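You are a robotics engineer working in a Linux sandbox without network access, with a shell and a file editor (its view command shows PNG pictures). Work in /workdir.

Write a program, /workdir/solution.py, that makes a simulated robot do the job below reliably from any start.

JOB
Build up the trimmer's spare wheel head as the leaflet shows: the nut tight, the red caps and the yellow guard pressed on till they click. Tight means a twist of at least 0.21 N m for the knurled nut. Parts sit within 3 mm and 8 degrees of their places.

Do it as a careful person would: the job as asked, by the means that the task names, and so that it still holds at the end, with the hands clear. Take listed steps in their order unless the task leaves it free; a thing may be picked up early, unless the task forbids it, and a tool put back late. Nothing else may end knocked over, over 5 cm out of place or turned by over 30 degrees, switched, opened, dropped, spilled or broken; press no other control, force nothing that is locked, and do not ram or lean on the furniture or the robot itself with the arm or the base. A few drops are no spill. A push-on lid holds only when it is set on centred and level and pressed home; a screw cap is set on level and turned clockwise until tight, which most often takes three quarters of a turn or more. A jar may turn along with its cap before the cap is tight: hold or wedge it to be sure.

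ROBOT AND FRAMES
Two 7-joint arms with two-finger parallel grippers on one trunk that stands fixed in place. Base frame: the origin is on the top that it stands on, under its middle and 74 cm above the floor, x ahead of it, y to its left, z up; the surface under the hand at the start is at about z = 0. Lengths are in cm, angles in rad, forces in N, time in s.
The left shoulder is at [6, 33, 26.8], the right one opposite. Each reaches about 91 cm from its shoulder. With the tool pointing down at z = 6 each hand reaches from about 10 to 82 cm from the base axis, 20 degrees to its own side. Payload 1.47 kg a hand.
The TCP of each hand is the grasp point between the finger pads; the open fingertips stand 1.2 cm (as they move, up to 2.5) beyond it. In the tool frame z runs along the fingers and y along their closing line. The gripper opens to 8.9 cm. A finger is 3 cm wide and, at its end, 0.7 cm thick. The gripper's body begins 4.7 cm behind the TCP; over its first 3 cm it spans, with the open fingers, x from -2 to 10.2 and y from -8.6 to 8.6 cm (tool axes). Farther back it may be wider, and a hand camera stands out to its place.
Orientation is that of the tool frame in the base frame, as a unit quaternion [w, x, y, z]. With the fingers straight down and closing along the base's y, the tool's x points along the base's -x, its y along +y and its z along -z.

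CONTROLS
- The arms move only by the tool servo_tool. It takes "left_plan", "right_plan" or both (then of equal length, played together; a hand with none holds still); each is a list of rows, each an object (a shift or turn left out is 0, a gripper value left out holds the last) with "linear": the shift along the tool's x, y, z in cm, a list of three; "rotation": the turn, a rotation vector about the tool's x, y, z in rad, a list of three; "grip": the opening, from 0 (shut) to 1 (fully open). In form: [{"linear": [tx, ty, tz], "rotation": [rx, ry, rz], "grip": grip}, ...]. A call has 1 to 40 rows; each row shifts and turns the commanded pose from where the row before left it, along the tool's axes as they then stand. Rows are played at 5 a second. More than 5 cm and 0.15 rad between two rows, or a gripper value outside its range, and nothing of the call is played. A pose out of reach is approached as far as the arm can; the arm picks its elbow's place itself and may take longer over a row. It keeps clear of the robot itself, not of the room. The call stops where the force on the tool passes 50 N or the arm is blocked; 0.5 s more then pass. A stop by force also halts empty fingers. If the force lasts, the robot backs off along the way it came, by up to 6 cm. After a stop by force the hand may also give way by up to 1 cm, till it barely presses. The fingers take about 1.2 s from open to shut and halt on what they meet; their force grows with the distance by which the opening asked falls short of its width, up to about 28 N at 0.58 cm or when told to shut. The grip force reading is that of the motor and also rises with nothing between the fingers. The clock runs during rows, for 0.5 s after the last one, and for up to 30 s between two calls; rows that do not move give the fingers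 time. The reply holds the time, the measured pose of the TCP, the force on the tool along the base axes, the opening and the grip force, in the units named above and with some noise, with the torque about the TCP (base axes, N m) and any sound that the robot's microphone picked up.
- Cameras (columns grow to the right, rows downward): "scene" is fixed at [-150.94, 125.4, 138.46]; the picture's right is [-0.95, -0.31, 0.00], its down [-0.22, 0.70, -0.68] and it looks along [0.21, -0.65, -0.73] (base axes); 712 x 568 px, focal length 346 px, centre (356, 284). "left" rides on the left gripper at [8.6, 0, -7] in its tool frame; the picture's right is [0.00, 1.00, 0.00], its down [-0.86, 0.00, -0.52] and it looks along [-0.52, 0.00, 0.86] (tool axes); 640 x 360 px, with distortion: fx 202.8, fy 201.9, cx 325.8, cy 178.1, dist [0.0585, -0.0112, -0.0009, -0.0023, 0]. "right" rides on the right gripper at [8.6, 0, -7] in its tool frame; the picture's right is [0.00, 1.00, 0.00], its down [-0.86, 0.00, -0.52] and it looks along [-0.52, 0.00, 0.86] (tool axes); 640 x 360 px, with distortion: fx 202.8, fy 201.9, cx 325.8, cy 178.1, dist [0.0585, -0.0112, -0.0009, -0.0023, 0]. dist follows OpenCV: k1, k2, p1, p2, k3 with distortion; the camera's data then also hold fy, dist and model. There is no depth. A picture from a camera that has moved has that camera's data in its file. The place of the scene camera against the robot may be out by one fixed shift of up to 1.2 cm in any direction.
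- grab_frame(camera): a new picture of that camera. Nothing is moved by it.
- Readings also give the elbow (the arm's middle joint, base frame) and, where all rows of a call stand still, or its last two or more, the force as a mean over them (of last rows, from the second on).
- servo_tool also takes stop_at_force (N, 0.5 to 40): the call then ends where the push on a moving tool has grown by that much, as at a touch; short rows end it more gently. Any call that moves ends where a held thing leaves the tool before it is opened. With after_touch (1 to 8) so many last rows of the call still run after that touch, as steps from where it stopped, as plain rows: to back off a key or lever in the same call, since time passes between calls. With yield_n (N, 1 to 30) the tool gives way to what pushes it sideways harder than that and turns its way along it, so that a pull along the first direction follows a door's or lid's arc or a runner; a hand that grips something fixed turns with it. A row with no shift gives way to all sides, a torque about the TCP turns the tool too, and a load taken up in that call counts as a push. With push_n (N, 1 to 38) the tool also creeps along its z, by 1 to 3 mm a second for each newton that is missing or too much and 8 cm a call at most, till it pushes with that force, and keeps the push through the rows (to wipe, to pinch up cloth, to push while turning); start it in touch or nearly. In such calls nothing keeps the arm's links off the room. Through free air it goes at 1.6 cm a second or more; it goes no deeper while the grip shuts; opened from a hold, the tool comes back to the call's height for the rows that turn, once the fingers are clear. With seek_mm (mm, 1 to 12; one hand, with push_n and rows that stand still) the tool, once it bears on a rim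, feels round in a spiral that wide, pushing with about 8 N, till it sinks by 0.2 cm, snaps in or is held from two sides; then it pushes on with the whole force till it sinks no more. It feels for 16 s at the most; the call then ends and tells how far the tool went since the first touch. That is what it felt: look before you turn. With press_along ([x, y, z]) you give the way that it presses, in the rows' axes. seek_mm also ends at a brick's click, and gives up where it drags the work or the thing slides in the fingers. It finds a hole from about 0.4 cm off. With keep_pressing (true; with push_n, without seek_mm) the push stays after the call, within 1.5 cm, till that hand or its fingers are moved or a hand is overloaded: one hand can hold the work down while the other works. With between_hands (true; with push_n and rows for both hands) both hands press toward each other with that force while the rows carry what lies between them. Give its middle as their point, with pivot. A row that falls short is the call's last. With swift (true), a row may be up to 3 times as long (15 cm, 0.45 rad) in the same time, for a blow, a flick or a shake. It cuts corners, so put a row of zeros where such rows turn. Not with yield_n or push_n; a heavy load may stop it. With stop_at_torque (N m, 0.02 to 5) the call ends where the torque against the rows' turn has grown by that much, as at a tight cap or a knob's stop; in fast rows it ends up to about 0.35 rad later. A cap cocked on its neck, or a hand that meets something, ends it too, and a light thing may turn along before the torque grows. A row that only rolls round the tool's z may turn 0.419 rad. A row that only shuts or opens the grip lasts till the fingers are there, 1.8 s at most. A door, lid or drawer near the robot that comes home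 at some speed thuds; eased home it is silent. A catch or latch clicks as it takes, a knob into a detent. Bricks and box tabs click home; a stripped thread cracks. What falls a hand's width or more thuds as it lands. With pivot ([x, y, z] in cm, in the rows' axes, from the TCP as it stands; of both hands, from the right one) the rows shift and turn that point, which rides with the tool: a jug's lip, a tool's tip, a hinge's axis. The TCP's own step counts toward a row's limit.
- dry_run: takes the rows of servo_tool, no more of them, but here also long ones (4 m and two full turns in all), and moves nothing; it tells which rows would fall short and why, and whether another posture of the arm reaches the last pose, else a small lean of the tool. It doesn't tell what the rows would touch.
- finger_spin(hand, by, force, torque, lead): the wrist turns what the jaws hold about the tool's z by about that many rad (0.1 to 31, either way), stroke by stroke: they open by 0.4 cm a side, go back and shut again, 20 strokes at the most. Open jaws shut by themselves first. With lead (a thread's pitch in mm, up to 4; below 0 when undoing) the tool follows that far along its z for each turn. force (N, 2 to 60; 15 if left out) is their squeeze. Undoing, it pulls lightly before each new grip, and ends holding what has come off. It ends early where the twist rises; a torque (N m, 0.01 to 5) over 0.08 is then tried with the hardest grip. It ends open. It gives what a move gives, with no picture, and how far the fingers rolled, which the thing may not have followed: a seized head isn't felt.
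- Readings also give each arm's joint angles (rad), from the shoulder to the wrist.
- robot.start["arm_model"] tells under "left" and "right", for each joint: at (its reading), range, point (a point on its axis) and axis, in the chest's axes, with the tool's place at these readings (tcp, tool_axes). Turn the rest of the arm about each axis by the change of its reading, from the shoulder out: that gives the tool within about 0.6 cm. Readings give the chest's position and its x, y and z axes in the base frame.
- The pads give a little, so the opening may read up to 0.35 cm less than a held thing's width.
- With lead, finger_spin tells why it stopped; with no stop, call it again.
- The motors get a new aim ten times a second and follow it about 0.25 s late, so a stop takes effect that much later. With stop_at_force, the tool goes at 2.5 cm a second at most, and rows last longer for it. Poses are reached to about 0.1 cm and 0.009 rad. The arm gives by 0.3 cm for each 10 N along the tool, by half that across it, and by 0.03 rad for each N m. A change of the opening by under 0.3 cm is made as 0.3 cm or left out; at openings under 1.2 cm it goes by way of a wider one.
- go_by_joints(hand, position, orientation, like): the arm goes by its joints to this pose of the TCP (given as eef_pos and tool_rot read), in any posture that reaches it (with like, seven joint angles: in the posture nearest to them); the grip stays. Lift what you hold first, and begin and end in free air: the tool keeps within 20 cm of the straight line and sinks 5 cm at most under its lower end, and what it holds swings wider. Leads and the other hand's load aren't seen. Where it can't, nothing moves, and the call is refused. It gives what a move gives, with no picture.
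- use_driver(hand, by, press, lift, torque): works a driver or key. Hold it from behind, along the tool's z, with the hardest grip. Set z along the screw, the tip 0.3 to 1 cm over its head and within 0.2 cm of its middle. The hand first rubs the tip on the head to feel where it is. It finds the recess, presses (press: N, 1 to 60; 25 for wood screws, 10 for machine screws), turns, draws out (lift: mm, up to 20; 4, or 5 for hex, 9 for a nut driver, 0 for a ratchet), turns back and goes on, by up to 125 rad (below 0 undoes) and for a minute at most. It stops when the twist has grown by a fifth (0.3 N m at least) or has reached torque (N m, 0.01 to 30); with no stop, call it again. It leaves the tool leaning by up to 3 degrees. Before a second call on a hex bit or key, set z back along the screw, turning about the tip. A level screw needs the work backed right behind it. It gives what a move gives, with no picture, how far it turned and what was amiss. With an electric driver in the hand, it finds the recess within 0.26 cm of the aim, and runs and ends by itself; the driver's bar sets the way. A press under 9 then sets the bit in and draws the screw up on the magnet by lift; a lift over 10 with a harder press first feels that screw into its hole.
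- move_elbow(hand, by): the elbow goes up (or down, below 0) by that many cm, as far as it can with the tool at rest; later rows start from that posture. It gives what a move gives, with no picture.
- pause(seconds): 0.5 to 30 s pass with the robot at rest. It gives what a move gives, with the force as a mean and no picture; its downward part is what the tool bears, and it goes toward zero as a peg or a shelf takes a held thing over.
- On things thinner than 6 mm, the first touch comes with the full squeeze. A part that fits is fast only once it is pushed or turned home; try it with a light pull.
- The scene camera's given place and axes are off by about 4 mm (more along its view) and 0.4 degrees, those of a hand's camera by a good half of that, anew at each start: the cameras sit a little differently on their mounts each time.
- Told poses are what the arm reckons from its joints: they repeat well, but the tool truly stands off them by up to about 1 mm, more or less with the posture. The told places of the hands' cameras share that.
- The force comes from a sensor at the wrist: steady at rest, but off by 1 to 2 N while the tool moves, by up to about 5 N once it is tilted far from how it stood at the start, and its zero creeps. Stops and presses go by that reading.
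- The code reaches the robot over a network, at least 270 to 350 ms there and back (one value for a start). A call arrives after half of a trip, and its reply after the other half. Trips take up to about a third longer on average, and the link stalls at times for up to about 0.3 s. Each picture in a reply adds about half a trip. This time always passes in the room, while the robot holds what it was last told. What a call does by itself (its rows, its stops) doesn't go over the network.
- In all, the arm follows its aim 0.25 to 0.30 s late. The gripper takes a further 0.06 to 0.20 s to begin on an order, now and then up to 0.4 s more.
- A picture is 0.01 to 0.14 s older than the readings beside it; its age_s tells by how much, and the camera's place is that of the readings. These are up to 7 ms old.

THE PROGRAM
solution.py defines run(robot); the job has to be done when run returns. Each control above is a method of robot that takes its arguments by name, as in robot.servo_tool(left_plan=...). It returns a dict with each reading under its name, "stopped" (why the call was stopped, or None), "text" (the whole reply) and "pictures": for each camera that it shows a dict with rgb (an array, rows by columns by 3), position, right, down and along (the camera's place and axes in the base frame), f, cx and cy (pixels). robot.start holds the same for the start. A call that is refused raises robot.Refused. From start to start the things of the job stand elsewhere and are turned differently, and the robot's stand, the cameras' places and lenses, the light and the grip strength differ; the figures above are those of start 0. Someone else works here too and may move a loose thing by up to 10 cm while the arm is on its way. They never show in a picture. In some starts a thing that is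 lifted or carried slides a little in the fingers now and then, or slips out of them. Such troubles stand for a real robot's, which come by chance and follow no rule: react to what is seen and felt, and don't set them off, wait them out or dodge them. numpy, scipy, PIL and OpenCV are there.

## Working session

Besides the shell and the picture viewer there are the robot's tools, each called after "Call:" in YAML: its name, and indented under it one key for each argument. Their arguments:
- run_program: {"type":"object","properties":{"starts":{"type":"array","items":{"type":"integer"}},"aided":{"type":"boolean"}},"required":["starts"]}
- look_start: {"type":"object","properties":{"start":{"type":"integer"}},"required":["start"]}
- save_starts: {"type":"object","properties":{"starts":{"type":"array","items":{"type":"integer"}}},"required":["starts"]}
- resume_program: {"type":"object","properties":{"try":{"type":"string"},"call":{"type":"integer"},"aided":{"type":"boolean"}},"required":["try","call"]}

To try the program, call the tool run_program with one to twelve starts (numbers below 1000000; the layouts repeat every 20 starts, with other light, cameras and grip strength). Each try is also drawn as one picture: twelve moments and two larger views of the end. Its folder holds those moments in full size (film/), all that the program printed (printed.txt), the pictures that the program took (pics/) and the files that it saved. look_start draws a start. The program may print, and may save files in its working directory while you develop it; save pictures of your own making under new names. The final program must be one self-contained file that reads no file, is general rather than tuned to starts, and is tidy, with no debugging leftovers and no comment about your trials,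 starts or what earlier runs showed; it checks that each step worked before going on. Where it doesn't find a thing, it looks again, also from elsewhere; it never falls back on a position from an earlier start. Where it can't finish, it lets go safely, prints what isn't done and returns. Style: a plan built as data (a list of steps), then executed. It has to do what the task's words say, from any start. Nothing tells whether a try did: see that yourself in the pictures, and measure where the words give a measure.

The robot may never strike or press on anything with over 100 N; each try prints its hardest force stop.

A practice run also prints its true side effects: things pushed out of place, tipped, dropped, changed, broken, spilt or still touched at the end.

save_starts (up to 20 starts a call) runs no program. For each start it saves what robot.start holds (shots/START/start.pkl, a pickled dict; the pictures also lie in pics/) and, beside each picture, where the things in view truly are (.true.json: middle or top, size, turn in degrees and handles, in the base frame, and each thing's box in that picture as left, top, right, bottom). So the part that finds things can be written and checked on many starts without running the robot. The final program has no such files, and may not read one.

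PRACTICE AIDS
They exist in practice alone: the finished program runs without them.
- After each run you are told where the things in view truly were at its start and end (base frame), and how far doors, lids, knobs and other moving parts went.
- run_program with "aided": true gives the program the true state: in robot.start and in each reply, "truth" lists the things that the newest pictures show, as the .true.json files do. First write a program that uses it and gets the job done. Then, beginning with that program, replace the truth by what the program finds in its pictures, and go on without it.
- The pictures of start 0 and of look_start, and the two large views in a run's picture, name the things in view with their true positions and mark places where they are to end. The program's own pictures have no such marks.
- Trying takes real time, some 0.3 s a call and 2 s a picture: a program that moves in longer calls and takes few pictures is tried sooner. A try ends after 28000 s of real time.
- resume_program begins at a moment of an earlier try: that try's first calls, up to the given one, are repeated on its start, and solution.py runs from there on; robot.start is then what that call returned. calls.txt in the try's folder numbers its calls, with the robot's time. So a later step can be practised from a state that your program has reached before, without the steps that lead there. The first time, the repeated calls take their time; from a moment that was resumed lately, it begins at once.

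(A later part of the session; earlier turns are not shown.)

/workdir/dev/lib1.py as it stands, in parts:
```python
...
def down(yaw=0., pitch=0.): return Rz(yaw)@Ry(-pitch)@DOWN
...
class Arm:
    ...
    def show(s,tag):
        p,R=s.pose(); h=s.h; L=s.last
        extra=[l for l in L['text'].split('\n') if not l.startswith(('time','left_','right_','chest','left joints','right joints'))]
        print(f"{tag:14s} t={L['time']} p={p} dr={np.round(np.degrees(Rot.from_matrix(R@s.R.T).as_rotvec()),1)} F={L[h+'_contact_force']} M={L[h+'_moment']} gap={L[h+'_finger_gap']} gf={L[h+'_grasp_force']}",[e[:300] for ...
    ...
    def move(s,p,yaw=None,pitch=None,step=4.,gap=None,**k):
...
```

```bash
cd /workdir; cat dev/lib1.py > solution.py; cat >> solution.py <<'EOF'
def R2q(R):
    q=Rot.from_matrix(R).as_quat(); return [float(q[3]),float(q[0]),float(q[1]),float(q[2])]
def run(robot):
    A={h:Arm(robot,h) for h in ('left','right')}
    a=A['left']
    def J(tag):
        a.show(tag); print('       ',a.last['left_joint angles'],a.last['left_elbow'])
    A['right'].move([30,-40,22]); a.move([30,33,25],90); J('start')
    for r in (24,21,19,15):
        d=robot.dry_run(left_plan=[{'linear':(a.R.T@(np.array([6+r,33,25])-a.p)).tolist()},{'linear':[0,0,21.5]}]); print(r,{k:v for k,v in d.items() if k!='truth'})
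    a.last=robot.go_by_joints(hand='left',position=[30,33,25],orientation=R2q(down(90)),like=[.5,.2,-.6,2.4,-2.9,-.6,1.3]); J('flipped')
    for p,y in [((20,33,14),90),((20,33,3.5),90),((20,33,14),90),((20,33,14),160),((20,33,3.5),160),((20,33,14),160),((20,33,14),185),((20,33,3.5),185),((20,33,14),185),((22,33,14),0),((22,33,3.5),0),((22,33,14),0),((20,33,14),-90),((20,33,3.5),-90),((20,33,14),-90),((20,33,14),-170),((20,33,3.5),-170),((20,33,14),-170),((30,20,14),-90),((33,8,14),0),((33,8,14),90),((33,8,14),-90),((33,8,14),-180),((38,-10,14),0),((45,45,14),0),((16.1,21.7,14),45),((16.1,21.7,5),45),((16.1,21.7,14),45),((30,33,25),90)]:
        a.move(p,y); J(f'{p} {y}')
    a.last=robot.go_by_joints(hand='left',position=[30,33,25],orientation=R2q(down(90)),like=[0,-.3,0,2.6,0,.8,-1.5]); J('back')
    a.move([10,62,25],170); J('parked')
    a=A['right']; a.move([33,0,16],-90)
    for x,y in ((20.8,37.3),(20.3,34.4),(16,21.7),(20,44)):
      for yaw in (-20,-90,-180):
        R1=down(yaw)
        d=robot.dry_run(right_plan=[{'linear':(a.R.T@(np.array([x+4,y,16])-a.p)).tolist(),'rotation':Rot.from_matrix(a.R.T@R1).as_rotvec().tolist()},{'linear':(R1.T@[-4,0,0]).tolist()},{'linear':[0,0,12.5]}]); print(x,y,yaw,d['text'])
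EOF
```

```text
(no output)
```

Call:
run_program:
  starts: [0]

```text
start 0: the program ran to its end; ended at 94 s after 51 calls; force stops 0; side effects: none; picture: runs/007_start0/film.png
truly, at the start (base frame, cm): flanged bush middle [36.6, -26.3, 1.9], turned -84.0 degrees; dust shield middle [35.9, 30.3, 2.6], turned 82.0 degrees; spare feed wheel middle [36.1, -20.2, 1.5], turned -166.0 degrees; spare pinch wheel middle [36.2, -15.0, 1.5], turned -94.0 degrees; edge guide middle [28.5, 29.9, 1.7], turned 104.0 degrees; spindle cap middle [28.5, 38.7, 1.7], turned 148.0 degrees; knurled nut middle [29.9, -20.0, 1.7], turned -94.0 degrees; finger guard middle [35.2, 42.3, 3.1], turned -92.0 degrees; wheel board middle [30.3, -20.6, 0.5], turned -94.0 degrees; wheel head leaflet middle [59.8, 8.2, 13.3], turned -91.0 degrees; head casting middle [33.0, 7.0, 3.7], turned -90.0 degrees; guard board middle [30.2, 36.3, 0.8], turned -92.0 degrees
truly, at the end (base frame, cm): flanged bush middle [36.6, -26.3, 1.9], turned -84.0 degrees; dust shield middle [35.9, 30.3, 2.6], turned 82.0 degrees; spare feed wheel middle [36.1, -20.2, 1.5], turned -166.0 degrees; spare pinch wheel middle [36.2, -15.0, 1.5], turned -94.0 degrees; edge guide middle [28.5, 29.9, 1.7], turned 104.0 degrees; spindle cap middle [27.5, -15.3, 1.7], turned -151.0 degrees; spindle cap middle [28.5, 38.7, 1.7], turned 148.0 degrees; knurled nut middle [29.9, -20.0, 1.7], turned -94.0 degrees; finger guard middle [35.2, 42.3, 3.1], turned -92.0 degrees; head casting middle [33.0, 7.0, 3.7], turned -90.0 degrees; wheel board middle [30.3, -20.6, 0.5], turned -94.0 degrees; wheel head leaflet middle [59.8, 8.2, 13.3], turned -91.0 degrees; guard board middle [30.2,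 36.3, 0.8], turned -92.0 degrees
gf=0.1 
        [-0.492, -0.262, -0.56, 1.941, -0.138, 1.428, -1.196] [1.81, 33.9, 56.3]
20.8 37.3 -20 right hand would fall short: row 1, 2 (row 1: the arm is stretched; short by 1.9 cm and 0.052 rad; another posture of the arm reaches the last pose)
20.8 37.3 -90 right hand would fall short: row 1, 2, 3 (row 1: the arm is stretched; short by 2.0 cm and 0.0 rad; no clear posture reaches the last pose from here; it does with the tool turned by [0.367, 0.367, 0.0] rad about the base axes)
20.8 37.3 -180 right hand would fall short: row 1, 2 (row 1: the arm is stretched; short by 1.9 cm and 0.07 rad; no clear posture reaches the last pose from here; it does with the tool turned by [0.262, 0.0, 0.0] rad about the base axes)
20.3 34.4 -20 right hand would fall short: row 2, 3 (row 2: the arm would meet the other arm; short by 1.8 cm and 0.0 rad; no clear posture reaches the last pose from here)
20.3 34.4 -90 right hand would fall short: row 3 (row 3: the arm would meet the other arm; short by 12.5 cm and 0.0 rad; no clear posture reaches the last pose from here; it does with the tool turned by [0.367, 0.367, 0.0] rad about the base axes)
20.3 34.4 -180 every row is in reach
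16 21.7 -20 right hand would fall short: row 1, 2, 3 (row 1: the arm would meet the other arm; short by 6.1 cm and 0.297 rad; no clear posture reaches the last pose from here; it does with the tool turned by [0.087, 0.244, 0.0] rad about the base axes)
16 21.7 -90 right hand would fall short: row 1, 2, 3 (row 1: the arm would meet the other arm; short by 0.8 cm and 0.0 rad; no clear posture reaches the last pose from here; it does with the tool turned by [0.0, 0.262, 0.0] rad about the base axes)
16 21.7 -180 right hand would fall short: row 2, 3 (row 2: the arm would meet the other arm; short by 4.2 cm and 0.017 rad; no clear posture reaches the last pose from here; it does with the tool turned by [0.262, 0.0, 0.0] rad about the base axes)
20 44 -20 right hand would fall short: row 1, 2, 3 (row 1: the arm is stretched; short by 8.9 cm and 0.244 rad; no clear posture reaches the last pose from here)
20 44 -90 right hand would fall short: row 1, 2, 3 (row 1: the arm is stretched; short by 8.9 cm and 0.0 rad; no clear posture reaches the last pose from here; it does with the tool turned by [0.524, 0.0, 0.0] rad about the base axes)
20 44 -180 right hand would fall short: row 1, 2, 3 (row 1: the arm is stretched; short by 9.0 cm and 0.314 rad; no clear posture reaches the last pose from here)
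```

```bash
cd /workdir; cat runs/007_start0/printed.txt | sed 's/F=.*gf=[0-9.]*//' | cut -c1-700
```

```text
start          t=5.8 p=[30.   32.98 25.05] dr=[-0.1 -0.1 -0.1]  
        [0.503, -0.932, -0.368, 2.646, -0.297, 1.398, -1.246] [-11.1, 44.61, 48.2]
24 {'stopped': None, 'text': 'every row is in reach', 'every row is in reach': '', 'pictures': {}}
21 {'stopped': None, 'text': 'every row is in reach', 'every row is in reach': '', 'pictures': {}}
19 {'stopped': None, 'text': 'every row is in reach', 'every row is in reach': '', 'pictures': {}}
15 {'stopped': None, 'text': "left hand would fall short: row 2 (row 2: the arm would meet the robot's body; short by 18.3 cm and 0.0 rad; no clear posture reaches the last pose from here; it does with the tool turned by [-0.192, 0.192, 0.0] rad about the base axes)", 'left hand would fall short': "row 2 (row 2: the arm would meet the robot's body; short by 18.3 cm and 0.0 rad; no clear posture reaches the last pose from here; it does with the tool turned by [-0.192, 0.192, 0.0] rad about the base axes)", 'pictures': {}}
flipped        t=12.5 p=[29.98 33.05 24.98] dr=[0.1 0.1 0.2]  
        [-0.363, -0.288, 0.286, 2.262, -3.054, -1.159, 1.449] [3.29, 30.42, 56.31]
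FAR            t=14.2 p=[21.04 32.95 15.1 ] dr=[0.  0.  0.2]  ["left hand out of reach, approached as far as the arm can: row 4 (row 4: the arm would meet the robot's body; short by 1.5 cm and 0.0 rad)"]
(20, 33, 14) 90 t=14.2 p=[21.04 32.95 15.1 ] dr=[0.  0.  0.2]  ["left hand out of reach, approached as far as the arm can: row 4 (row 4: the arm would meet the robot's body; short by 1.5 cm and 0.0 rad)"]
        [-0.342, -0.503, 0.232, 2.735, -3.0, -0.904, 1.347] [-2.72, 28.6, 54.89]
FAR            t=15.3 p=[21.07 32.96 15.13] dr=[0.  0.  0.2]  ["left hand out of reach, approached as far as the arm can: row 1 (row 1: the arm would meet the robot's body; short by 3.9 cm and 0.0 rad)"]
(20, 33, 3.5) 90 t=15.3 p=[21.07 32.96 15.13] dr=[0.  0.  0.2]  ["left hand out of reach, approached as far as the arm can: row 1 (row 1: the arm would meet the robot's body; short by 3.9 cm and 0.0 rad)"]
        [-0.342, -0.501, 0.234, 2.731, -3.0, -0.904, 1.347] [-2.61, 28.6, 54.98]
FAR            t=16.4 p=[21.07 32.96 15.13] dr=[0.  0.  0.2]  ["left hand out of reach, approached as far as the arm can: row 1 (row 1: the arm would meet the robot's body; short by 1.6 cm and 0.0 rad)"]
(20, 33, 14) 90 t=16.4 p=[21.07 32.96 15.13] dr=[0.  0.  0.2]  ["left hand out of reach, approached as far as the arm can: row 1 (row 1: the arm would meet the robot's body; short by 1.6 cm and 0.0 rad)"]
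        [-0.342, -0.501, 0.234, 2.731, -3.0, -0.904, 1.347] [-2.61, 28.6, 54.98]
(20, 33, 14) 160 t=19.1 p=[19.95 33.04 13.99] dr=[-0.1  0.   0.2]  
        [-0.726, -0.602, 0.459, 2.801, -2.819, -0.92, 2.257] [-2.01, 22.82, 53.61]
(20, 33, 3.5) 160 t=20.6 p=[19.96 33.04  3.51] dr=[-0.2  0.2 -0. ]  
        [-0.855, -0.209, 0.686, 2.897, -2.815, -0.431, 2.314] [7.11, 29.2, 56.3]
(20, 33, 14) 160 t=22.1 p=[19.9  32.97 13.94] dr=[-0.1 -0.1 -0. ]  
        [-0.696, -0.599, 0.442, 2.803, -2.831, -0.915, 2.274] [-2.2, 23.2, 53.69]
(20, 33, 14) 185 t=24.1 p=[19.94 33.02 13.98] dr=[-0.2 -0.   0. ]  
        [-0.565, -0.56, 0.36, 2.793, -2.896, -0.895, 2.817] [-2.61, 25.3, 54.2]
(20, 33, 3.5) 185 t=25.5 p=[19.88 33.    3.42] dr=[-0.3  0.1 -0.1]  
        [-0.899, -0.218, 0.712, 2.906, -2.786, -0.429, 2.702] [7.21, 29.02, 56.31]
(20, 33, 14) 185 t=27.4 p=[19.92 33.02 13.98] dr=[-0.2 -0.2 -0.1]  
        [-0.562, -0.565, 0.356, 2.796, -2.894, -0.895, 2.813] [-2.8, 25.3, 54.2]
FAR            t=30.5 p=[20.78 33.09 13.95] dr=[-1.000e-01  1.000e-01  1.056e+02]  ["left hand out of reach, approached as far as the arm can: row 11 (row 11: the arm would meet the robot's body; short by 0.1 cm and 0.087 rad)"]
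(22, 33, 14) 0 t=30.5 p=[20.78 33.09 13.95] dr=[-1.000e-01  1.000e-01  1.056e+02]  ["left hand out of reach, approached as far as the arm can: row 11 (row 11: the arm would meet the robot's body; short by 0.1 cm and 0.087 rad)"]
        [-0.305, -0.485, 0.202, 2.761, -3.016, -0.86, 1.634] [-2.39, 29.3, 55.1]
FAR            t=32.1 p=[20.77 33.32 11.51] dr=[-1.000e-01  1.000e-01  1.057e+02]  ["left hand out of reach, approached as far as the arm can: row 1 (row 1: the arm would meet the robot's body; short by 1.0 cm and 0.0 rad)"]
(22, 33, 3.5) 0 t=32.1 p=[20.77 33.32 11.51] dr=[-1.000e-01  1.000e-01  1.057e+02]  ["left hand out of reach, approached as far as the arm can: row 1 (row 1: the arm would meet the robot's body; short by 1.0 cm and 0.0 rad)"]
        [-0.794, -0.511, 0.534, 2.813, -2.789, -0.81, 1.278] [0.61, 23.7, 54.59]
FAR            t=33.3 p=[20.76 33.82 12.58] dr=[-1.000e-01  0.000e+00  1.057e+02]  ["left hand out of reach, approached as far as the arm can: row 1 (row 1: the arm would meet the robot's body; short by 1.6 cm and 0.0 rad)"]
(22, 33, 14) 0 t=33.3 p=[20.76 33.82 12.58] dr=[-1.000e-01  0.000e+00  1.057e+02]  ["left hand out of reach, approached as far as the arm can: row 1 (row 1: the arm would meet the robot's body; short by 1.6 cm and 0.0 rad)"]
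        [-0.798, -0.536, 0.501, 2.8, -2.806, -0.85, 1.262] [0.11, 23.4, 54.4]
FAR            t=34.5 p=[20.75 33.83 12.57] dr=[   0.    -0.2 -164.3]  ["left hand out of reach, approached as far as the arm can: row 1 (row 1: the arm would meet the robot's body; short by 0.2 cm and 0.14 rad)"]
(20, 33, 14) -90 t=34.5 p=[20.75 33.83 12.57] dr=[   0.    -0.2 -164.3]  ["left hand out of reach, approached as far as the arm can: row 1 (row 1: the arm would meet the robot's body; short by 0.2 cm and 0.14 rad)"]
        [-0.798, -0.534, 0.501, 2.8, -2.806, -0.85, 1.262] [0.11, 23.4, 54.4]
FAR            t=35.6 p=[20.74 33.92 11.94] dr=[   0.    -0.2 -164.3]  ["left hand out of reach, approached as far as the arm can: row 1 (row 1: the arm would meet the robot's body; short by 2.4 cm and 0.0 rad)"]
(20, 33, 3.5) -90 t=35.6 p=[20.74 33.92 11.94] dr=[   0.    -0.2 -164.3]  ["left hand out of reach, approached as far as the arm can: row 1 (row 1: the arm would meet the robot's body; short by 2.4 cm and 0.0 rad)"]
        [-0.803, -0.517, 0.506, 2.808, -2.806, -0.822, 1.258] [0.49, 23.7, 54.5]
FAR            t=36.6 p=[21.21 35.04 13.95] dr=[   0.    -0.2 -164.3]  
(20, 33, 14) -90 t=36.6 p=[21.21 35.04 13.95] dr=[   0.    -0.2 -164.3]  
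        [-0.824, -0.529, 0.464, 2.756, -2.843, -0.89, 1.237] [0.37, 23.5, 54.5]
FAR            t=39.5 p=[21.79 37.21 14.  ] dr=[  -0.3   -0.2 -160.6]  ["left hand out of reach, approached as far as the arm can: row 10 (row 10: the arm would meet the robot's body; short by 0.1 cm and 0.07 rad)"]
(20, 33, 14) -170 t=39.5 p=[21.79 37.21 14.  ] dr=[  -0.3   -0.2 -160.6]  ["left hand out of reach, approached as far as the arm can: row 10 (row 10: the arm would meet the robot's body; short by 0.1 cm and 0.07 rad)"]
        [-0.459, -0.405, 0.141, 2.705, -3.063, -0.843, 0.133] [0.28, 29.29, 55.8]
FAR            t=40.6 p=[21.78 37.21 14.  ] dr=[  -0.3   -0.4 -160.5]  ["left hand out of reach, approached as far as the arm can: row 1 (row 1: the arm would meet the robot's body; short by 3.8 cm and 0.0 rad)"]
(20, 33, 3.5) -170 t=40.6 p=[21.78 37.21 14.  ] dr=[  -0.3   -0.4 -160.5]  ["left hand out of reach, approached as far as the arm can: row 1 (row 1: the arm would meet the robot's body; short by 3.8 cm and 0.0 rad)"]
        [-0.461, -0.407, 0.143, 2.705, -3.063, -0.843, 0.134] [0.19, 29.29, 55.79]
FAR            t=41.9 p=[22.11 41.76 13.98] dr=[  -0.3   -0.4 -160.5]  
(20, 33, 14) -170 t=41.9 p=[22.11 41.76 13.98] dr=[  -0.3   -0.4 -160.5]  
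        [-0.733, -0.328, 0.178, 2.642, -3.06, -0.831, -0.105] [3.18, 29.32, 56.21]
FAR            t=44.8 p=[ 7.35 59.67 14.04] dr=[   0.5    0.2 -160.3]  
(30, 20, 14) -90 t=44.8 p=[ 7.35 59.67 14.04] dr=[   0.5    0.2 -160.3]  
        [-2.424, -0.077, 0.86, 2.367, -3.058, -0.824, 0.291] [7.7, 36.79, 56.29]
FAR            t=46.4 p=[ 5.76 61.09 14.09] dr=[  0.   -0.3 113. ]  ['left hand out of reach, approached as far as the arm can: row 1 (row 1: joint 1, 5 at its end (1 is at the shoulder); short by 1.6 cm and 0.035 rad)']
(33, 8, 14) 0  t=46.4 p=[ 5.76 61.09 14.09] dr=[  0.   -0.3 113. ]  ['left hand out of reach, approached as far as the arm can: row 1 (row 1: joint 1, 5 at its end (1 is at the shoulder); short by 1.6 cm and 0.035 rad)']
        [-3.068, -0.059, 1.449, 2.316, -3.06, -0.831, 0.297] [7.51, 38.09, 56.08]
FAR            t=47.5 p=[ 5.99 61.25 14.2 ] dr=[ 0.2 -0.2 23.5]  ['left hand out of reach, approached as far as the arm can: row 1 (row 1: joint 1, 5 at its end (1 is at the shoulder); short by 3.7 cm and 0.087 rad)']
(33, 8, 14) 90 t=47.5 p=[ 5.99 61.25 14.2 ] dr=[ 0.2 -0.2 23.5]  ['left hand out of reach, approached as far as the arm can: row 1 (row 1: joint 1, 5 at its end (1 is at the shoulder); short by 3.7 cm and 0.087 rad)']
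        [-3.081, -0.044, 1.478, 2.309, -3.081, -0.833, 0.339] [7.11, 38.2, 56.12]
FAR            t=53.3 p=[52.02 23.26 13.63] dr=[ 0.6 -0.1 23.4]  
(33, 8, 14) -90 t=53.3 p=[52.02 23.26 13.63] dr=[ 0.6 -0.1 23.4]  
        [-2.414, -0.745, 2.285, 1.506, -2.56, -1.161, -1.393] [25.4, 21.0, 46.0]
FAR            t=56.6 p=[40.65  1.61 13.82] dr=[ 0.6 -0.3 23.3]  
(33, 8, 14) -180 t=56.6 p=[40.65  1.61 13.82] dr=[ 0.6 -0.3 23.3]  
        [-1.951, -0.691, 2.412, 1.506, -2.665, -1.133, -2.365] [17.3, 14.09, 46.89]
FAR            t=62.1 p=[42.84 -9.66 14.1 ] dr=[ 0.1 -0.2 19.7]  ['left hand out of reach, approached as far as the arm can: row 23 (row 23: joint 6 at its end (1 is at the shoulder); short by 0.4 cm and 0.07 rad)']
(38, -10, 14) 0 t=62.1 p=[42.84 -9.66 14.1 ] dr=[ 0.1 -0.2 19.7]  ['left hand out of reach, approached as far as the arm can: row 23 (row 23: joint 6 at its end (1 is at the shoulder); short by 0.4 cm and 0.07 rad)']
        [-2.084, -1.316, 1.841, 0.506, -1.934, -1.665, 0.913] [24.51, 10.5, 32.8]
FAR            t=66.8 p=[26.42 42.35 14.03] dr=[ 0.1 -0.2 19.5]  
(45, 45, 14) 0 t=66.8 p=[26.42 42.35 14.03] dr=[ 0.1 -0.2 19.5]  
        [-1.501, -0.342, 0.88, 2.534, -2.793, -0.855, -0.543] [9.6, 26.1, 55.5]
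FAR            t=69.6 p=[23.62 19.43 13.88] dr=[ 0.5 -0.3 19.7]  
(16.1, 21.7, 14) 45 t=69.6 p=[23.62 19.43 13.88] dr=[ 0.5 -0.3 19.7]  
        [-0.829, -0.684, 1.093, 2.594, -2.442, -1.028, 0.871] [-1.82, 17.6, 51.0]
FAR            t=71.6 p=[15.87 19.09  4.95] dr=[ 0.1 -0.2 19.7]  
(16.1, 21.7, 5) 45 t=71.6 p=[15.87 19.09  4.95] dr=[ 0.1 -0.2 19.7]  
        [-0.387, -0.363, 1.089, 2.834, -2.525, -0.567, 1.264] [0.2, 25.61, 55.09]
FAR            t=73.6 p=[15.19 21.56 14.05] dr=[-0.1 -0.3 19.7]  
(16.1, 21.7, 14) 45 t=73.6 p=[15.19 21.56 14.05] dr=[-0.1 -0.3 19.7]  
        [0.072, -0.614, 0.534, 2.787, -2.768, -0.927, 1.421] [-7.3, 31.31, 53.39]
FAR            t=76.2 p=[16.73 24.25 15.84] dr=[  0.2  -0.2 -17.7]  ["left hand out of reach, approached as far as the arm can: row 2 (row 2: the arm would meet the robot's body; short by 3.6 cm and 0.14 rad)"]
(30, 33, 25) 90 t=76.2 p=[16.73 24.25 15.84] dr=[  0.2  -0.2 -17.7]  ["left hand out of reach, approached as far as the arm can: row 2 (row 2: the arm would meet the robot's body; short by 3.6 cm and 0.14 rad)"]
        [0.482, -0.557, 0.133, 2.752, -3.06, -0.941, 1.808] [-4.1, 37.51, 54.4]
back           t=81.8 p=[29.97 32.94 25.03] dr=[ 0.1 -0.1  0. ]  
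        [0.035, -0.859, -0.023, 2.658, -0.021, 1.34, -1.546] [-12.7, 33.78, 49.91]
FAR            t=85.4 p=[23.27 70.66 34.18] dr=[-0.1  0.  -0.2]  
parked         t=85.4 p=[23.27 70.66 34.18] dr=[-0.1  0.  -0.2]  
        [-0.492, -0.262, -0.56, 1.941, -0.138, 1.428, -1.196] [1.81, 33.9, 56.3]
20.8 37.3 -20 right hand would fall short: row 1, 2 (row 1: the arm is stretched; short by 1.9 cm and 0.052 rad; another posture of the arm reaches the last pose)
20.8 37.3 -90 right hand would fall short: row 1, 2, 3 (row 1: the arm is stretched; short by 2.0 cm and 0.0 rad; no clear posture reaches the last pose from here; it does with the tool turned by [0.367, 0.367, 0.0] rad about the base axes)
20.8 37.3 -180 right hand would fall short: row 1, 2 (row 1: the arm is stretched; short by 1.9 cm and 0.07 rad; no clear posture reaches the last pose from here; it does with the tool turned by [0.262, 0.0, 0.0] rad about the base axes)
20.3 34.4 -20 right hand would fall short: row 2, 3 (row 2: the arm would meet the other arm; short by 1.8 cm and 0.0 rad; no clear posture reaches the last pose from here)
20.3 34.4 -90 right hand would fall short: row 3 (row 3: the arm would meet the other arm; short by 12.5 cm and 0.0 rad; no clear posture reaches the last pose from here; it does with the tool turned by [0.367, 0.367, 0.0] rad about the base axes)
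20.3 34.4 -180 every row is in reach
16 21.7 -20 right hand would fall short: row 1, 2, 3 (row 1: the arm would meet the other arm; short by 6.1 cm and 0.297 rad; no clear posture reaches the last pose from here; it does with the tool turned by [0.087, 0.244, 0.0] rad about the base axes)
16 21.7 -90 right hand would fall short: row 1, 2, 3 (row 1: the arm would meet the other arm; short by 0.8 cm and 0.0 rad; no clear posture reaches the last pose from here; it does with the tool turned by [0.0, 0.262, 0.0] rad about the base axes)
16 21.7 -180 right hand would fall short: row 2, 3 (row 2: the arm would meet the other arm; short by 4.2 cm and 0.017 rad; no clear posture reaches the last pose from here; it does with the tool turned by [0.262, 0.0, 0.0] rad about the base axes)
20 44 -20 right hand would fall short: row 1, 2, 3 (row 1: the arm is stretched; short by 8.9 cm and 0.244 rad; no clear posture reaches the last pose from here)
20 44 -90 right hand would fall short: row 1, 2, 3 (row 1: the arm is stretched; short by 8.9 cm and 0.0 rad; no clear posture reaches the last pose from here; it does with the tool turned by [0.524, 0.0, 0.0] rad about the base axes)
20 44 -180 right hand would fall short: row 1, 2, 3 (row 1: the arm is stretched; short by 9.0 cm and 0.314 rad; no clear posture reaches the last pose from here)
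```

```bash
cd /workdir; ls -la . dev runs runs/*; cat dev/lib1.py dev/cam.py dev/kin.py dev/show.py
```

```text
.:
total 36
drwxr-xr-x  7 agent agent 4096 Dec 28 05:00 .
drwxr-xr-x 22 root  root  4096 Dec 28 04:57 ..
drwxr-xr-x  2 agent agent 4096 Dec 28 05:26 dev
drwxr-xr-x  2 agent agent 4096 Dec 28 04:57 pics
drwxr-xr-x  8 agent agent 4096 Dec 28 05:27 runs
drwxr-xr-x 22 agent agent 4096 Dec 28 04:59 shots
-rw-r--r--  1 agent agent 4265 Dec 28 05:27 solution.py
drwxr-xr-x  3 agent agent 4096 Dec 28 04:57 start0

dev:
total 40
drwxr-xr-x 2 agent agent 4096 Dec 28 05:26 .
drwxr-xr-x 7 agent agent 4096 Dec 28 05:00 ..
-rw-r--r-- 1 agent agent 2146 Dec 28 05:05 cam.py
-rw-r--r-- 1 agent agent 1868 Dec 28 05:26 kin.py
-rw-r--r-- 1 agent agent 2003 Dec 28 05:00 lib0.py
-rw-r--r-- 1 agent agent 2475 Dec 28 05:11 lib1.py
-rw-r--r-- 1 agent agent  717 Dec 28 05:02 show.py
-rw-r--r-- 1 agent agent 1985 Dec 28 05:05 t1.py
-rw-r--r-- 1 agent agent 1159 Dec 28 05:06 t2.py
-rw-r--r-- 1 agent agent  595 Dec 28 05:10 t3.py

runs:
total 32
drwxr-xr-x 8 agent agent 4096 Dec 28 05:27 .
drwxr-xr-x 7 agent agent 4096 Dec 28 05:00 ..
drwxr-xr-x 3 agent agent 4096 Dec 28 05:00 002_start1
drwxr-xr-x 4 agent agent 4096 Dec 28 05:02 003_start0
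drwxr-xr-x 4 agent agent 4096 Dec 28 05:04 004_start0
drwxr-xr-x 4 agent agent 4096 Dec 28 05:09 005_start0
drwxr-xr-x 4 agent agent 4096 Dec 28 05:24 006_start0
drwxr-xr-x 4 agent agent 4096 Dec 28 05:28 007_start0

runs/002_start1:
total 12
drwxr-xr-x 3 agent agent 4096 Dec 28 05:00 .
drwxr-xr-x 8 agent agent 4096 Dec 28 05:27 ..
drwxr-xr-x 2 agent agent 4096 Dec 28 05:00 pics

runs/003_start0:
total 1148
drwxr-xr-x 4 agent agent    4096 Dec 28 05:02 .
drwxr-xr-x 8 agent agent    4096 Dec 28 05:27 ..
-rw-r--r-- 1 agent agent    1266 Jan  1  1970 calls.txt
drwxr-xr-x 2 agent agent    4096 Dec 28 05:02 film
-rw-r--r-- 1 agent agent 1138200 Jan  1  1970 film.png
drwxr-xr-x 2 agent agent    4096 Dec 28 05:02 pics
-rw-r--r-- 1 agent agent    8284 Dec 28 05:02 printed.txt
-rw-r--r-- 1 agent agent    3722 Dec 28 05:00 solution.py

runs/004_start0:
total 1152
drwxr-xr-x 4 agent agent    4096 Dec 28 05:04 .
drwxr-xr-x 8 agent agent    4096 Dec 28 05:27 ..
-rw-r--r-- 1 agent agent    1938 Jan  1  1970 calls.txt
drwxr-xr-x 2 agent agent    4096 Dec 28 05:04 film
-rw-r--r-- 1 agent agent 1140597 Jan  1  1970 film.png
drwxr-xr-x 2 agent agent    4096 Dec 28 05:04 pics
-rw-r--r-- 1 agent agent    8370 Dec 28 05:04 printed.txt
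-rw-r--r-- 1 agent agent    3736 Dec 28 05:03 solution.py

runs/005_start0:
total 1092
drwxr-xr-x 4 agent agent    4096 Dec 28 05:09 .
drwxr-xr-x 8 agent agent    4096 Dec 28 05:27 ..
-rw-r--r-- 1 agent agent    2034 Jan  1  1970 calls.txt
drwxr-xr-x 2 agent agent    4096 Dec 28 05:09 film
-rw-r--r-- 1 agent agent 1083790 Jan  1  1970 film.png
drwxr-xr-x 2 agent agent    4096 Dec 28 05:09 pics
-rw-r--r-- 1 agent agent    6962 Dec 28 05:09 printed.txt
-rw-r--r-- 1 agent agent    3784 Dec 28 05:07 solution.py

runs/006_start0:
total 1272
drwxr-xr-x 4 agent agent    4096 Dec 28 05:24 .
drwxr-xr-x 8 agent agent    4096 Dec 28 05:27 ..
-rw-r--r-- 1 agent agent    3091 Jan  1  1970 calls.txt
drwxr-xr-x 2 agent agent    4096 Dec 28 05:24 film
-rw-r--r-- 1 agent agent 1248917 Jan  1  1970 film.png
drwxr-xr-x 2 agent agent    4096 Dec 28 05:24 pics
-rw-r--r-- 1 agent agent   20058 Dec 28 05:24 printed.txt
-rw-r--r-- 1 agent agent    5209 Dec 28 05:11 solution.py

runs/007_start0:
total 1232
drwxr-xr-x 4 agent agent    4096 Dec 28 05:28 .
drwxr-xr-x 8 agent agent    4096 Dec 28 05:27 ..
-rw-r--r-- 1 agent agent    1012 Jan  1  1970 calls.txt
drwxr-xr-x 2 agent agent    4096 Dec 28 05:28 film
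-rw-r--r-- 1 agent agent 1210685 Jan  1  1970 film.png
drwxr-xr-x 2 agent agent    4096 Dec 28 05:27 pics
-rw-r--r-- 1 agent agent   17147 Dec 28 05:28 printed.txt
-rw-r--r-- 1 agent agent    4265 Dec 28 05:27 solution.py
import numpy as np, json, pickle
from scipy.spatial.transform import Rotation as Rot
DOWN = np.array([[-1.,0,0],[0,1,0],[0,0,-1]])
def Rz(a): return Rot.from_rotvec([0,0,np.radians(a)]).as_matrix()
def Ry(a): return Rot.from_rotvec([0,np.radians(a),0]).as_matrix()
def q2R(q): return Rot.from_quat([q[1],q[2],q[3],q[0]]).as_matrix()
def down(yaw=0., pitch=0.): return Rz(yaw)@Ry(-pitch)@DOWN
def tip(gap): return 1.23+np.sqrt(5.5**2-(gap/2-.888)**2)-4.204
class Arm:
    def __init__(s,robot,h):
        s.r=robot; s.h=h; s.last=robot.start; s.p,s.R=s.pose(); s.yaw=0.; s.pitch=0.
    def pose(s): return np.array(s.last[s.h+'_eef_pos'],float), q2R(s.last[s.h+'_tool_rot'])
    def show(s,tag):
        p,R=s.pose(); h=s.h; L=s.last
        extra=[l for l in L['text'].split('\n') if not l.startswith(('time','left_','right_','chest','left joints','right joints'))]
        print(f"{tag:14s} t={L['time']} p={p} dr={np.round(np.degrees(Rot.from_matrix(R@s.R.T).as_rotvec()),1)} F={L[h+'_contact_force']} M={L[h+'_moment']} gap={L[h+'_finger_gap']} gf={L[h+'_grasp_force']}",[e[:300] for e in extra] or '')
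    def servo(s,rows,**k):
        for i in range(0,len(rows),40):
            s.last=s.r.servo_tool(**{s.h+'_plan':rows[i:i+40]},**k)
            if s.last['stopped']: break
        return s.last
    def move(s,p,yaw=None,pitch=None,step=4.,gap=None,**k):
        p=np.array(p,float); yaw=s.yaw if yaw is None else yaw; pitch=s.pitch if pitch is None else pitch
        n=max(1,int(np.ceil(max(np.linalg.norm(p-s.p)/step,np.hypot(yaw-s.yaw,pitch-s.pitch)/8))))
        rows=[];P,R=s.p,s.R
        for i in range(1,n+1):
            f=i/n; P1=s.p+(p-s.p)*f; R1=down(s.yaw+(yaw-s.yaw)*f,s.pitch+(pitch-s.pitch)*f)
            rows.append({'linear':(R.T@(P1-P)).tolist(),'rotation':Rot.from_matrix(R.T@R1).as_rotvec().tolist()}); P,R=P1,R1
            if gap is not None: rows[-1]['grip']=min(1,gap/8.87)
        s.servo(rows,**k); s.p,s.R,s.yaw,s.pitch=P,R,yaw,pitch
        if s.last['stopped'] or 'push_n' in k: s.sync()
        elif np.linalg.norm(s.pose()[0]-p)>.3: s.show('FAR'); s.sync()
        return s.last
    def sync(s):
        s.p=s.pose()[0]
    def grip(s,gap): s.servo([{'grip':min(1,gap/8.87)}])
    def grab(s): 
        r=s.r.grab_frame(camera=s.h); s.truth=r.get('truth'); return r
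def near(truth,name,xy):
    c=[t for t in truth if t['name']==name]
    return min(c,key=lambda t:np.hypot(t['centre'][0]-xy[0],t['centre'][1]-xy[1])) if c else None
import numpy as np, cv2, json, glob
from scipy.spatial.transform import Rotation as Rot
class Cam:
    def __init__(s,d,rgb=None,off=None):
        s.d=d; s.rgb=rgb
        s.p=np.array(d['position'],float); R=np.array([d['right'],d['down'],d['along']],float).T
        u,_,vt=np.linalg.svd(R); s.R=u@vt
        if off is not None:
            s.p=s.p+s.R@off[:3]; s.R=s.R@Rot.from_rotvec(off[3:]).as_matrix()
        s.K=np.array([[d['f'],0,d['cx']],[0,d.get('fy',d['f']),d['cy']],[0,0,1.]]); s.D=np.array(d.get('dist',[0]*5),float)
    def off(s,o): return Cam(s.d,s.rgb,o)
    def proj(s,P):
        q=(np.asarray(P,float)-s.p)@s.R
        x=q[...,0]/q[...,2]; y=q[...,1]/q[...,2]; r2=x*x+y*y; k1,k2,p1,p2,k3=s.D
        g=1+k1*r2+k2*r2*r2+k3*r2**3
        return np.stack([s.K[0,0]*(x*g+2*p1*x*y+p2*(r2+2*x*x))+s.K[0,2], s.K[1,1]*(y*g+p1*(r2+2*y*y)+2*p2*x*y)+s.K[1,2]],-1)
    def ray(s,uv):
        uv=np.asarray(uv,float); n=cv2.undistortPointsIter(uv.reshape(-1,1,2),s.K,s.D,None,None,(3,30,1e-9)).reshape(-1,2)
        d=np.c_[n,np.ones(len(n))]@s.R.T
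        return (d/np.linalg.norm(d,axis=1)[:,None]).reshape(uv.shape[:-1]+(3,))
    def onz(s,uv,z):
        d=s.ray(uv); return s.p+d*((z-s.p[2])/d[...,2])[...,None]
    def ortho(s,c,half,z,res):
        """x up, y left"""
        n=int(2*half/res); a=half-(np.arange(n)+.5)*res
        X,Y=np.meshgrid(c[0]+a,c[1]+a,indexing='ij')
        uv=s.proj(np.stack([X,Y,np.full_like(X,z)],-1)).astype(np.float32)
        return cv2.remap(s.rgb,uv[...,0],uv[...,1],cv2.INTER_CUBIC)
def load(f,off=None):
    return Cam(json.load(open(f.replace('.png','.json'))),cv2.imread(f)[:,:,::-1].copy(),off)
def montage(ims,cols,out):
    h=max(i.shape[0] for i in ims); w=max(i.shape[1] for i in ims); rows=(len(ims)+cols-1)//cols
    M=np.zeros((rows*h,cols*w,3),np.uint8)
    for k,i in enumerate(ims): M[k//cols*h:k//cols*h+i.shape[0],k%cols*w:k%cols*w+i.shape[1]]=i
    cv2.imwrite(out,M[:,:,::-1])
def tri(cams,uvs):
    A=np.zeros((3,3));b=np.zeros(3)
    for c,uv in zip(cams,uvs):
        d=c.ray(np.array(uv,float)); M=np.eye(3)-np.outer(d,d); A+=M; b+=M@c.p
    return np.linalg.solve(A,b)
import numpy as np, pickle
from scipy.spatial.transform import Rotation as Rot
from scipy.optimize import least_squares
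import sys; sys.path.insert(0,'dev')
from lib1 import down
S=pickle.load(open('shots/0/start.pkl','rb'))
def rod(a,t):
    K=np.array([[0,-a[2],a[1]],[a[2],0,-a[0]],[-a[1],a[0],0]]); return np.eye(3)+np.sin(t)*K+(1-np.cos(t))*K@K
class Kin:
    def __init__(s,h):
        m=S['arm_model'][h]; s.q0=np.array(m['at']); s.lim=np.array(m['range']); s.P=np.array(m['point'])+[0,0,26.8]; s.A=np.array(m['axis']); s.A/=np.linalg.norm(s.A,axis=1)[:,None]
        s.t=np.array(m['tcp'])+[0,0,26.8]; s.R=np.array(m['tool_axes']).T
    def fk(s,q):
        R=np.eye(3); t=np.zeros(3); P=[];A=[]
        for i in range(7):
            P.append(R@s.P[i]+t); A.append(R@s.A[i]); r=rod(s.A[i],q[i]-s.q0[i]); t=t+R@(s.P[i]-r@s.P[i]); R=R@r
        return R@s.t+t,R@s.R,np.array(P),np.array(A)
    def ik(s,p,R,q,w=0.0):
        def f(q):
            a,b,_,_=s.fk(q); return np.r_[a-p,30*Rot.from_matrix(b@R.T).as_rotvec()]
        def J(q):
            a,b,P,A=s.fk(q); return np.r_[np.cross(A,a-P).T,30*A.T]
        r=least_squares(f,np.clip(q,s.lim[:,0]+.06,s.lim[:,1]-.06),J,bounds=(s.lim[:,0]+.05,s.lim[:,1]-.05),max_nfev=60)
        return r.x,np.linalg.norm(r.fun)
if __name__=='__main__':
    K=Kin('left'); rng=np.random.default_rng(0)
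    for r in (10,13,15,17,19,21,24):
        for pitch in (0,-10,-20):
            sols=[]
            for i in range(30):
                q,e=K.ik(np.array([6+r,33,3.3]),down(90,0) if pitch==0 else Rot.from_rotvec([0,-np.radians(pitch),0]).as_matrix()@down(90,0),rng.uniform(K.lim[:,0],K.lim[:,1]))
                if e<.05: sols.append(np.r_[q,K.fk(q)[2][3]])
            sols.sort(key=lambda x:-x[-1])
            print(r,pitch,len(sols),*[np.round(x,1).tolist() for x in sols[:1]+sols[len(sols)//3:len(sols)//3+1]])
import sys,cv2,numpy as np
# show.py out scale cols files...
out=sys.argv[1]; sc=float(sys.argv[2]); cols=int(sys.argv[3]); ims=[]
for f in sys.argv[4:]:
    crop=None
    if '@' in f: f,c=f.split('@'); crop=[int(x) for x in c.split(',')]
    im=cv2.imread(f)
    if crop: im=im[crop[1]:crop[3],crop[0]:crop[2]]
    im=cv2.resize(im[::-1,::-1],None,fx=sc,fy=sc,interpolation=cv2.INTER_CUBIC)
    cv2.putText(im,f.split('/')[-1],(4,14),0,.45,(0,255,255),1)
    ims.append(im)
h=max(i.shape[0] for i in ims); w=max(i.shape[1] for i in ims)
rows=(len(ims)+cols-1)//cols
M=np.zeros((rows*h,cols*w,3),np.uint8)
for k,i in enumerate(ims): M[k//cols*h:k//cols*h+i.shape[0],k%cols*w:k%cols*w+i.shape[1]]=i
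cv2.imwrite(out,M)
```

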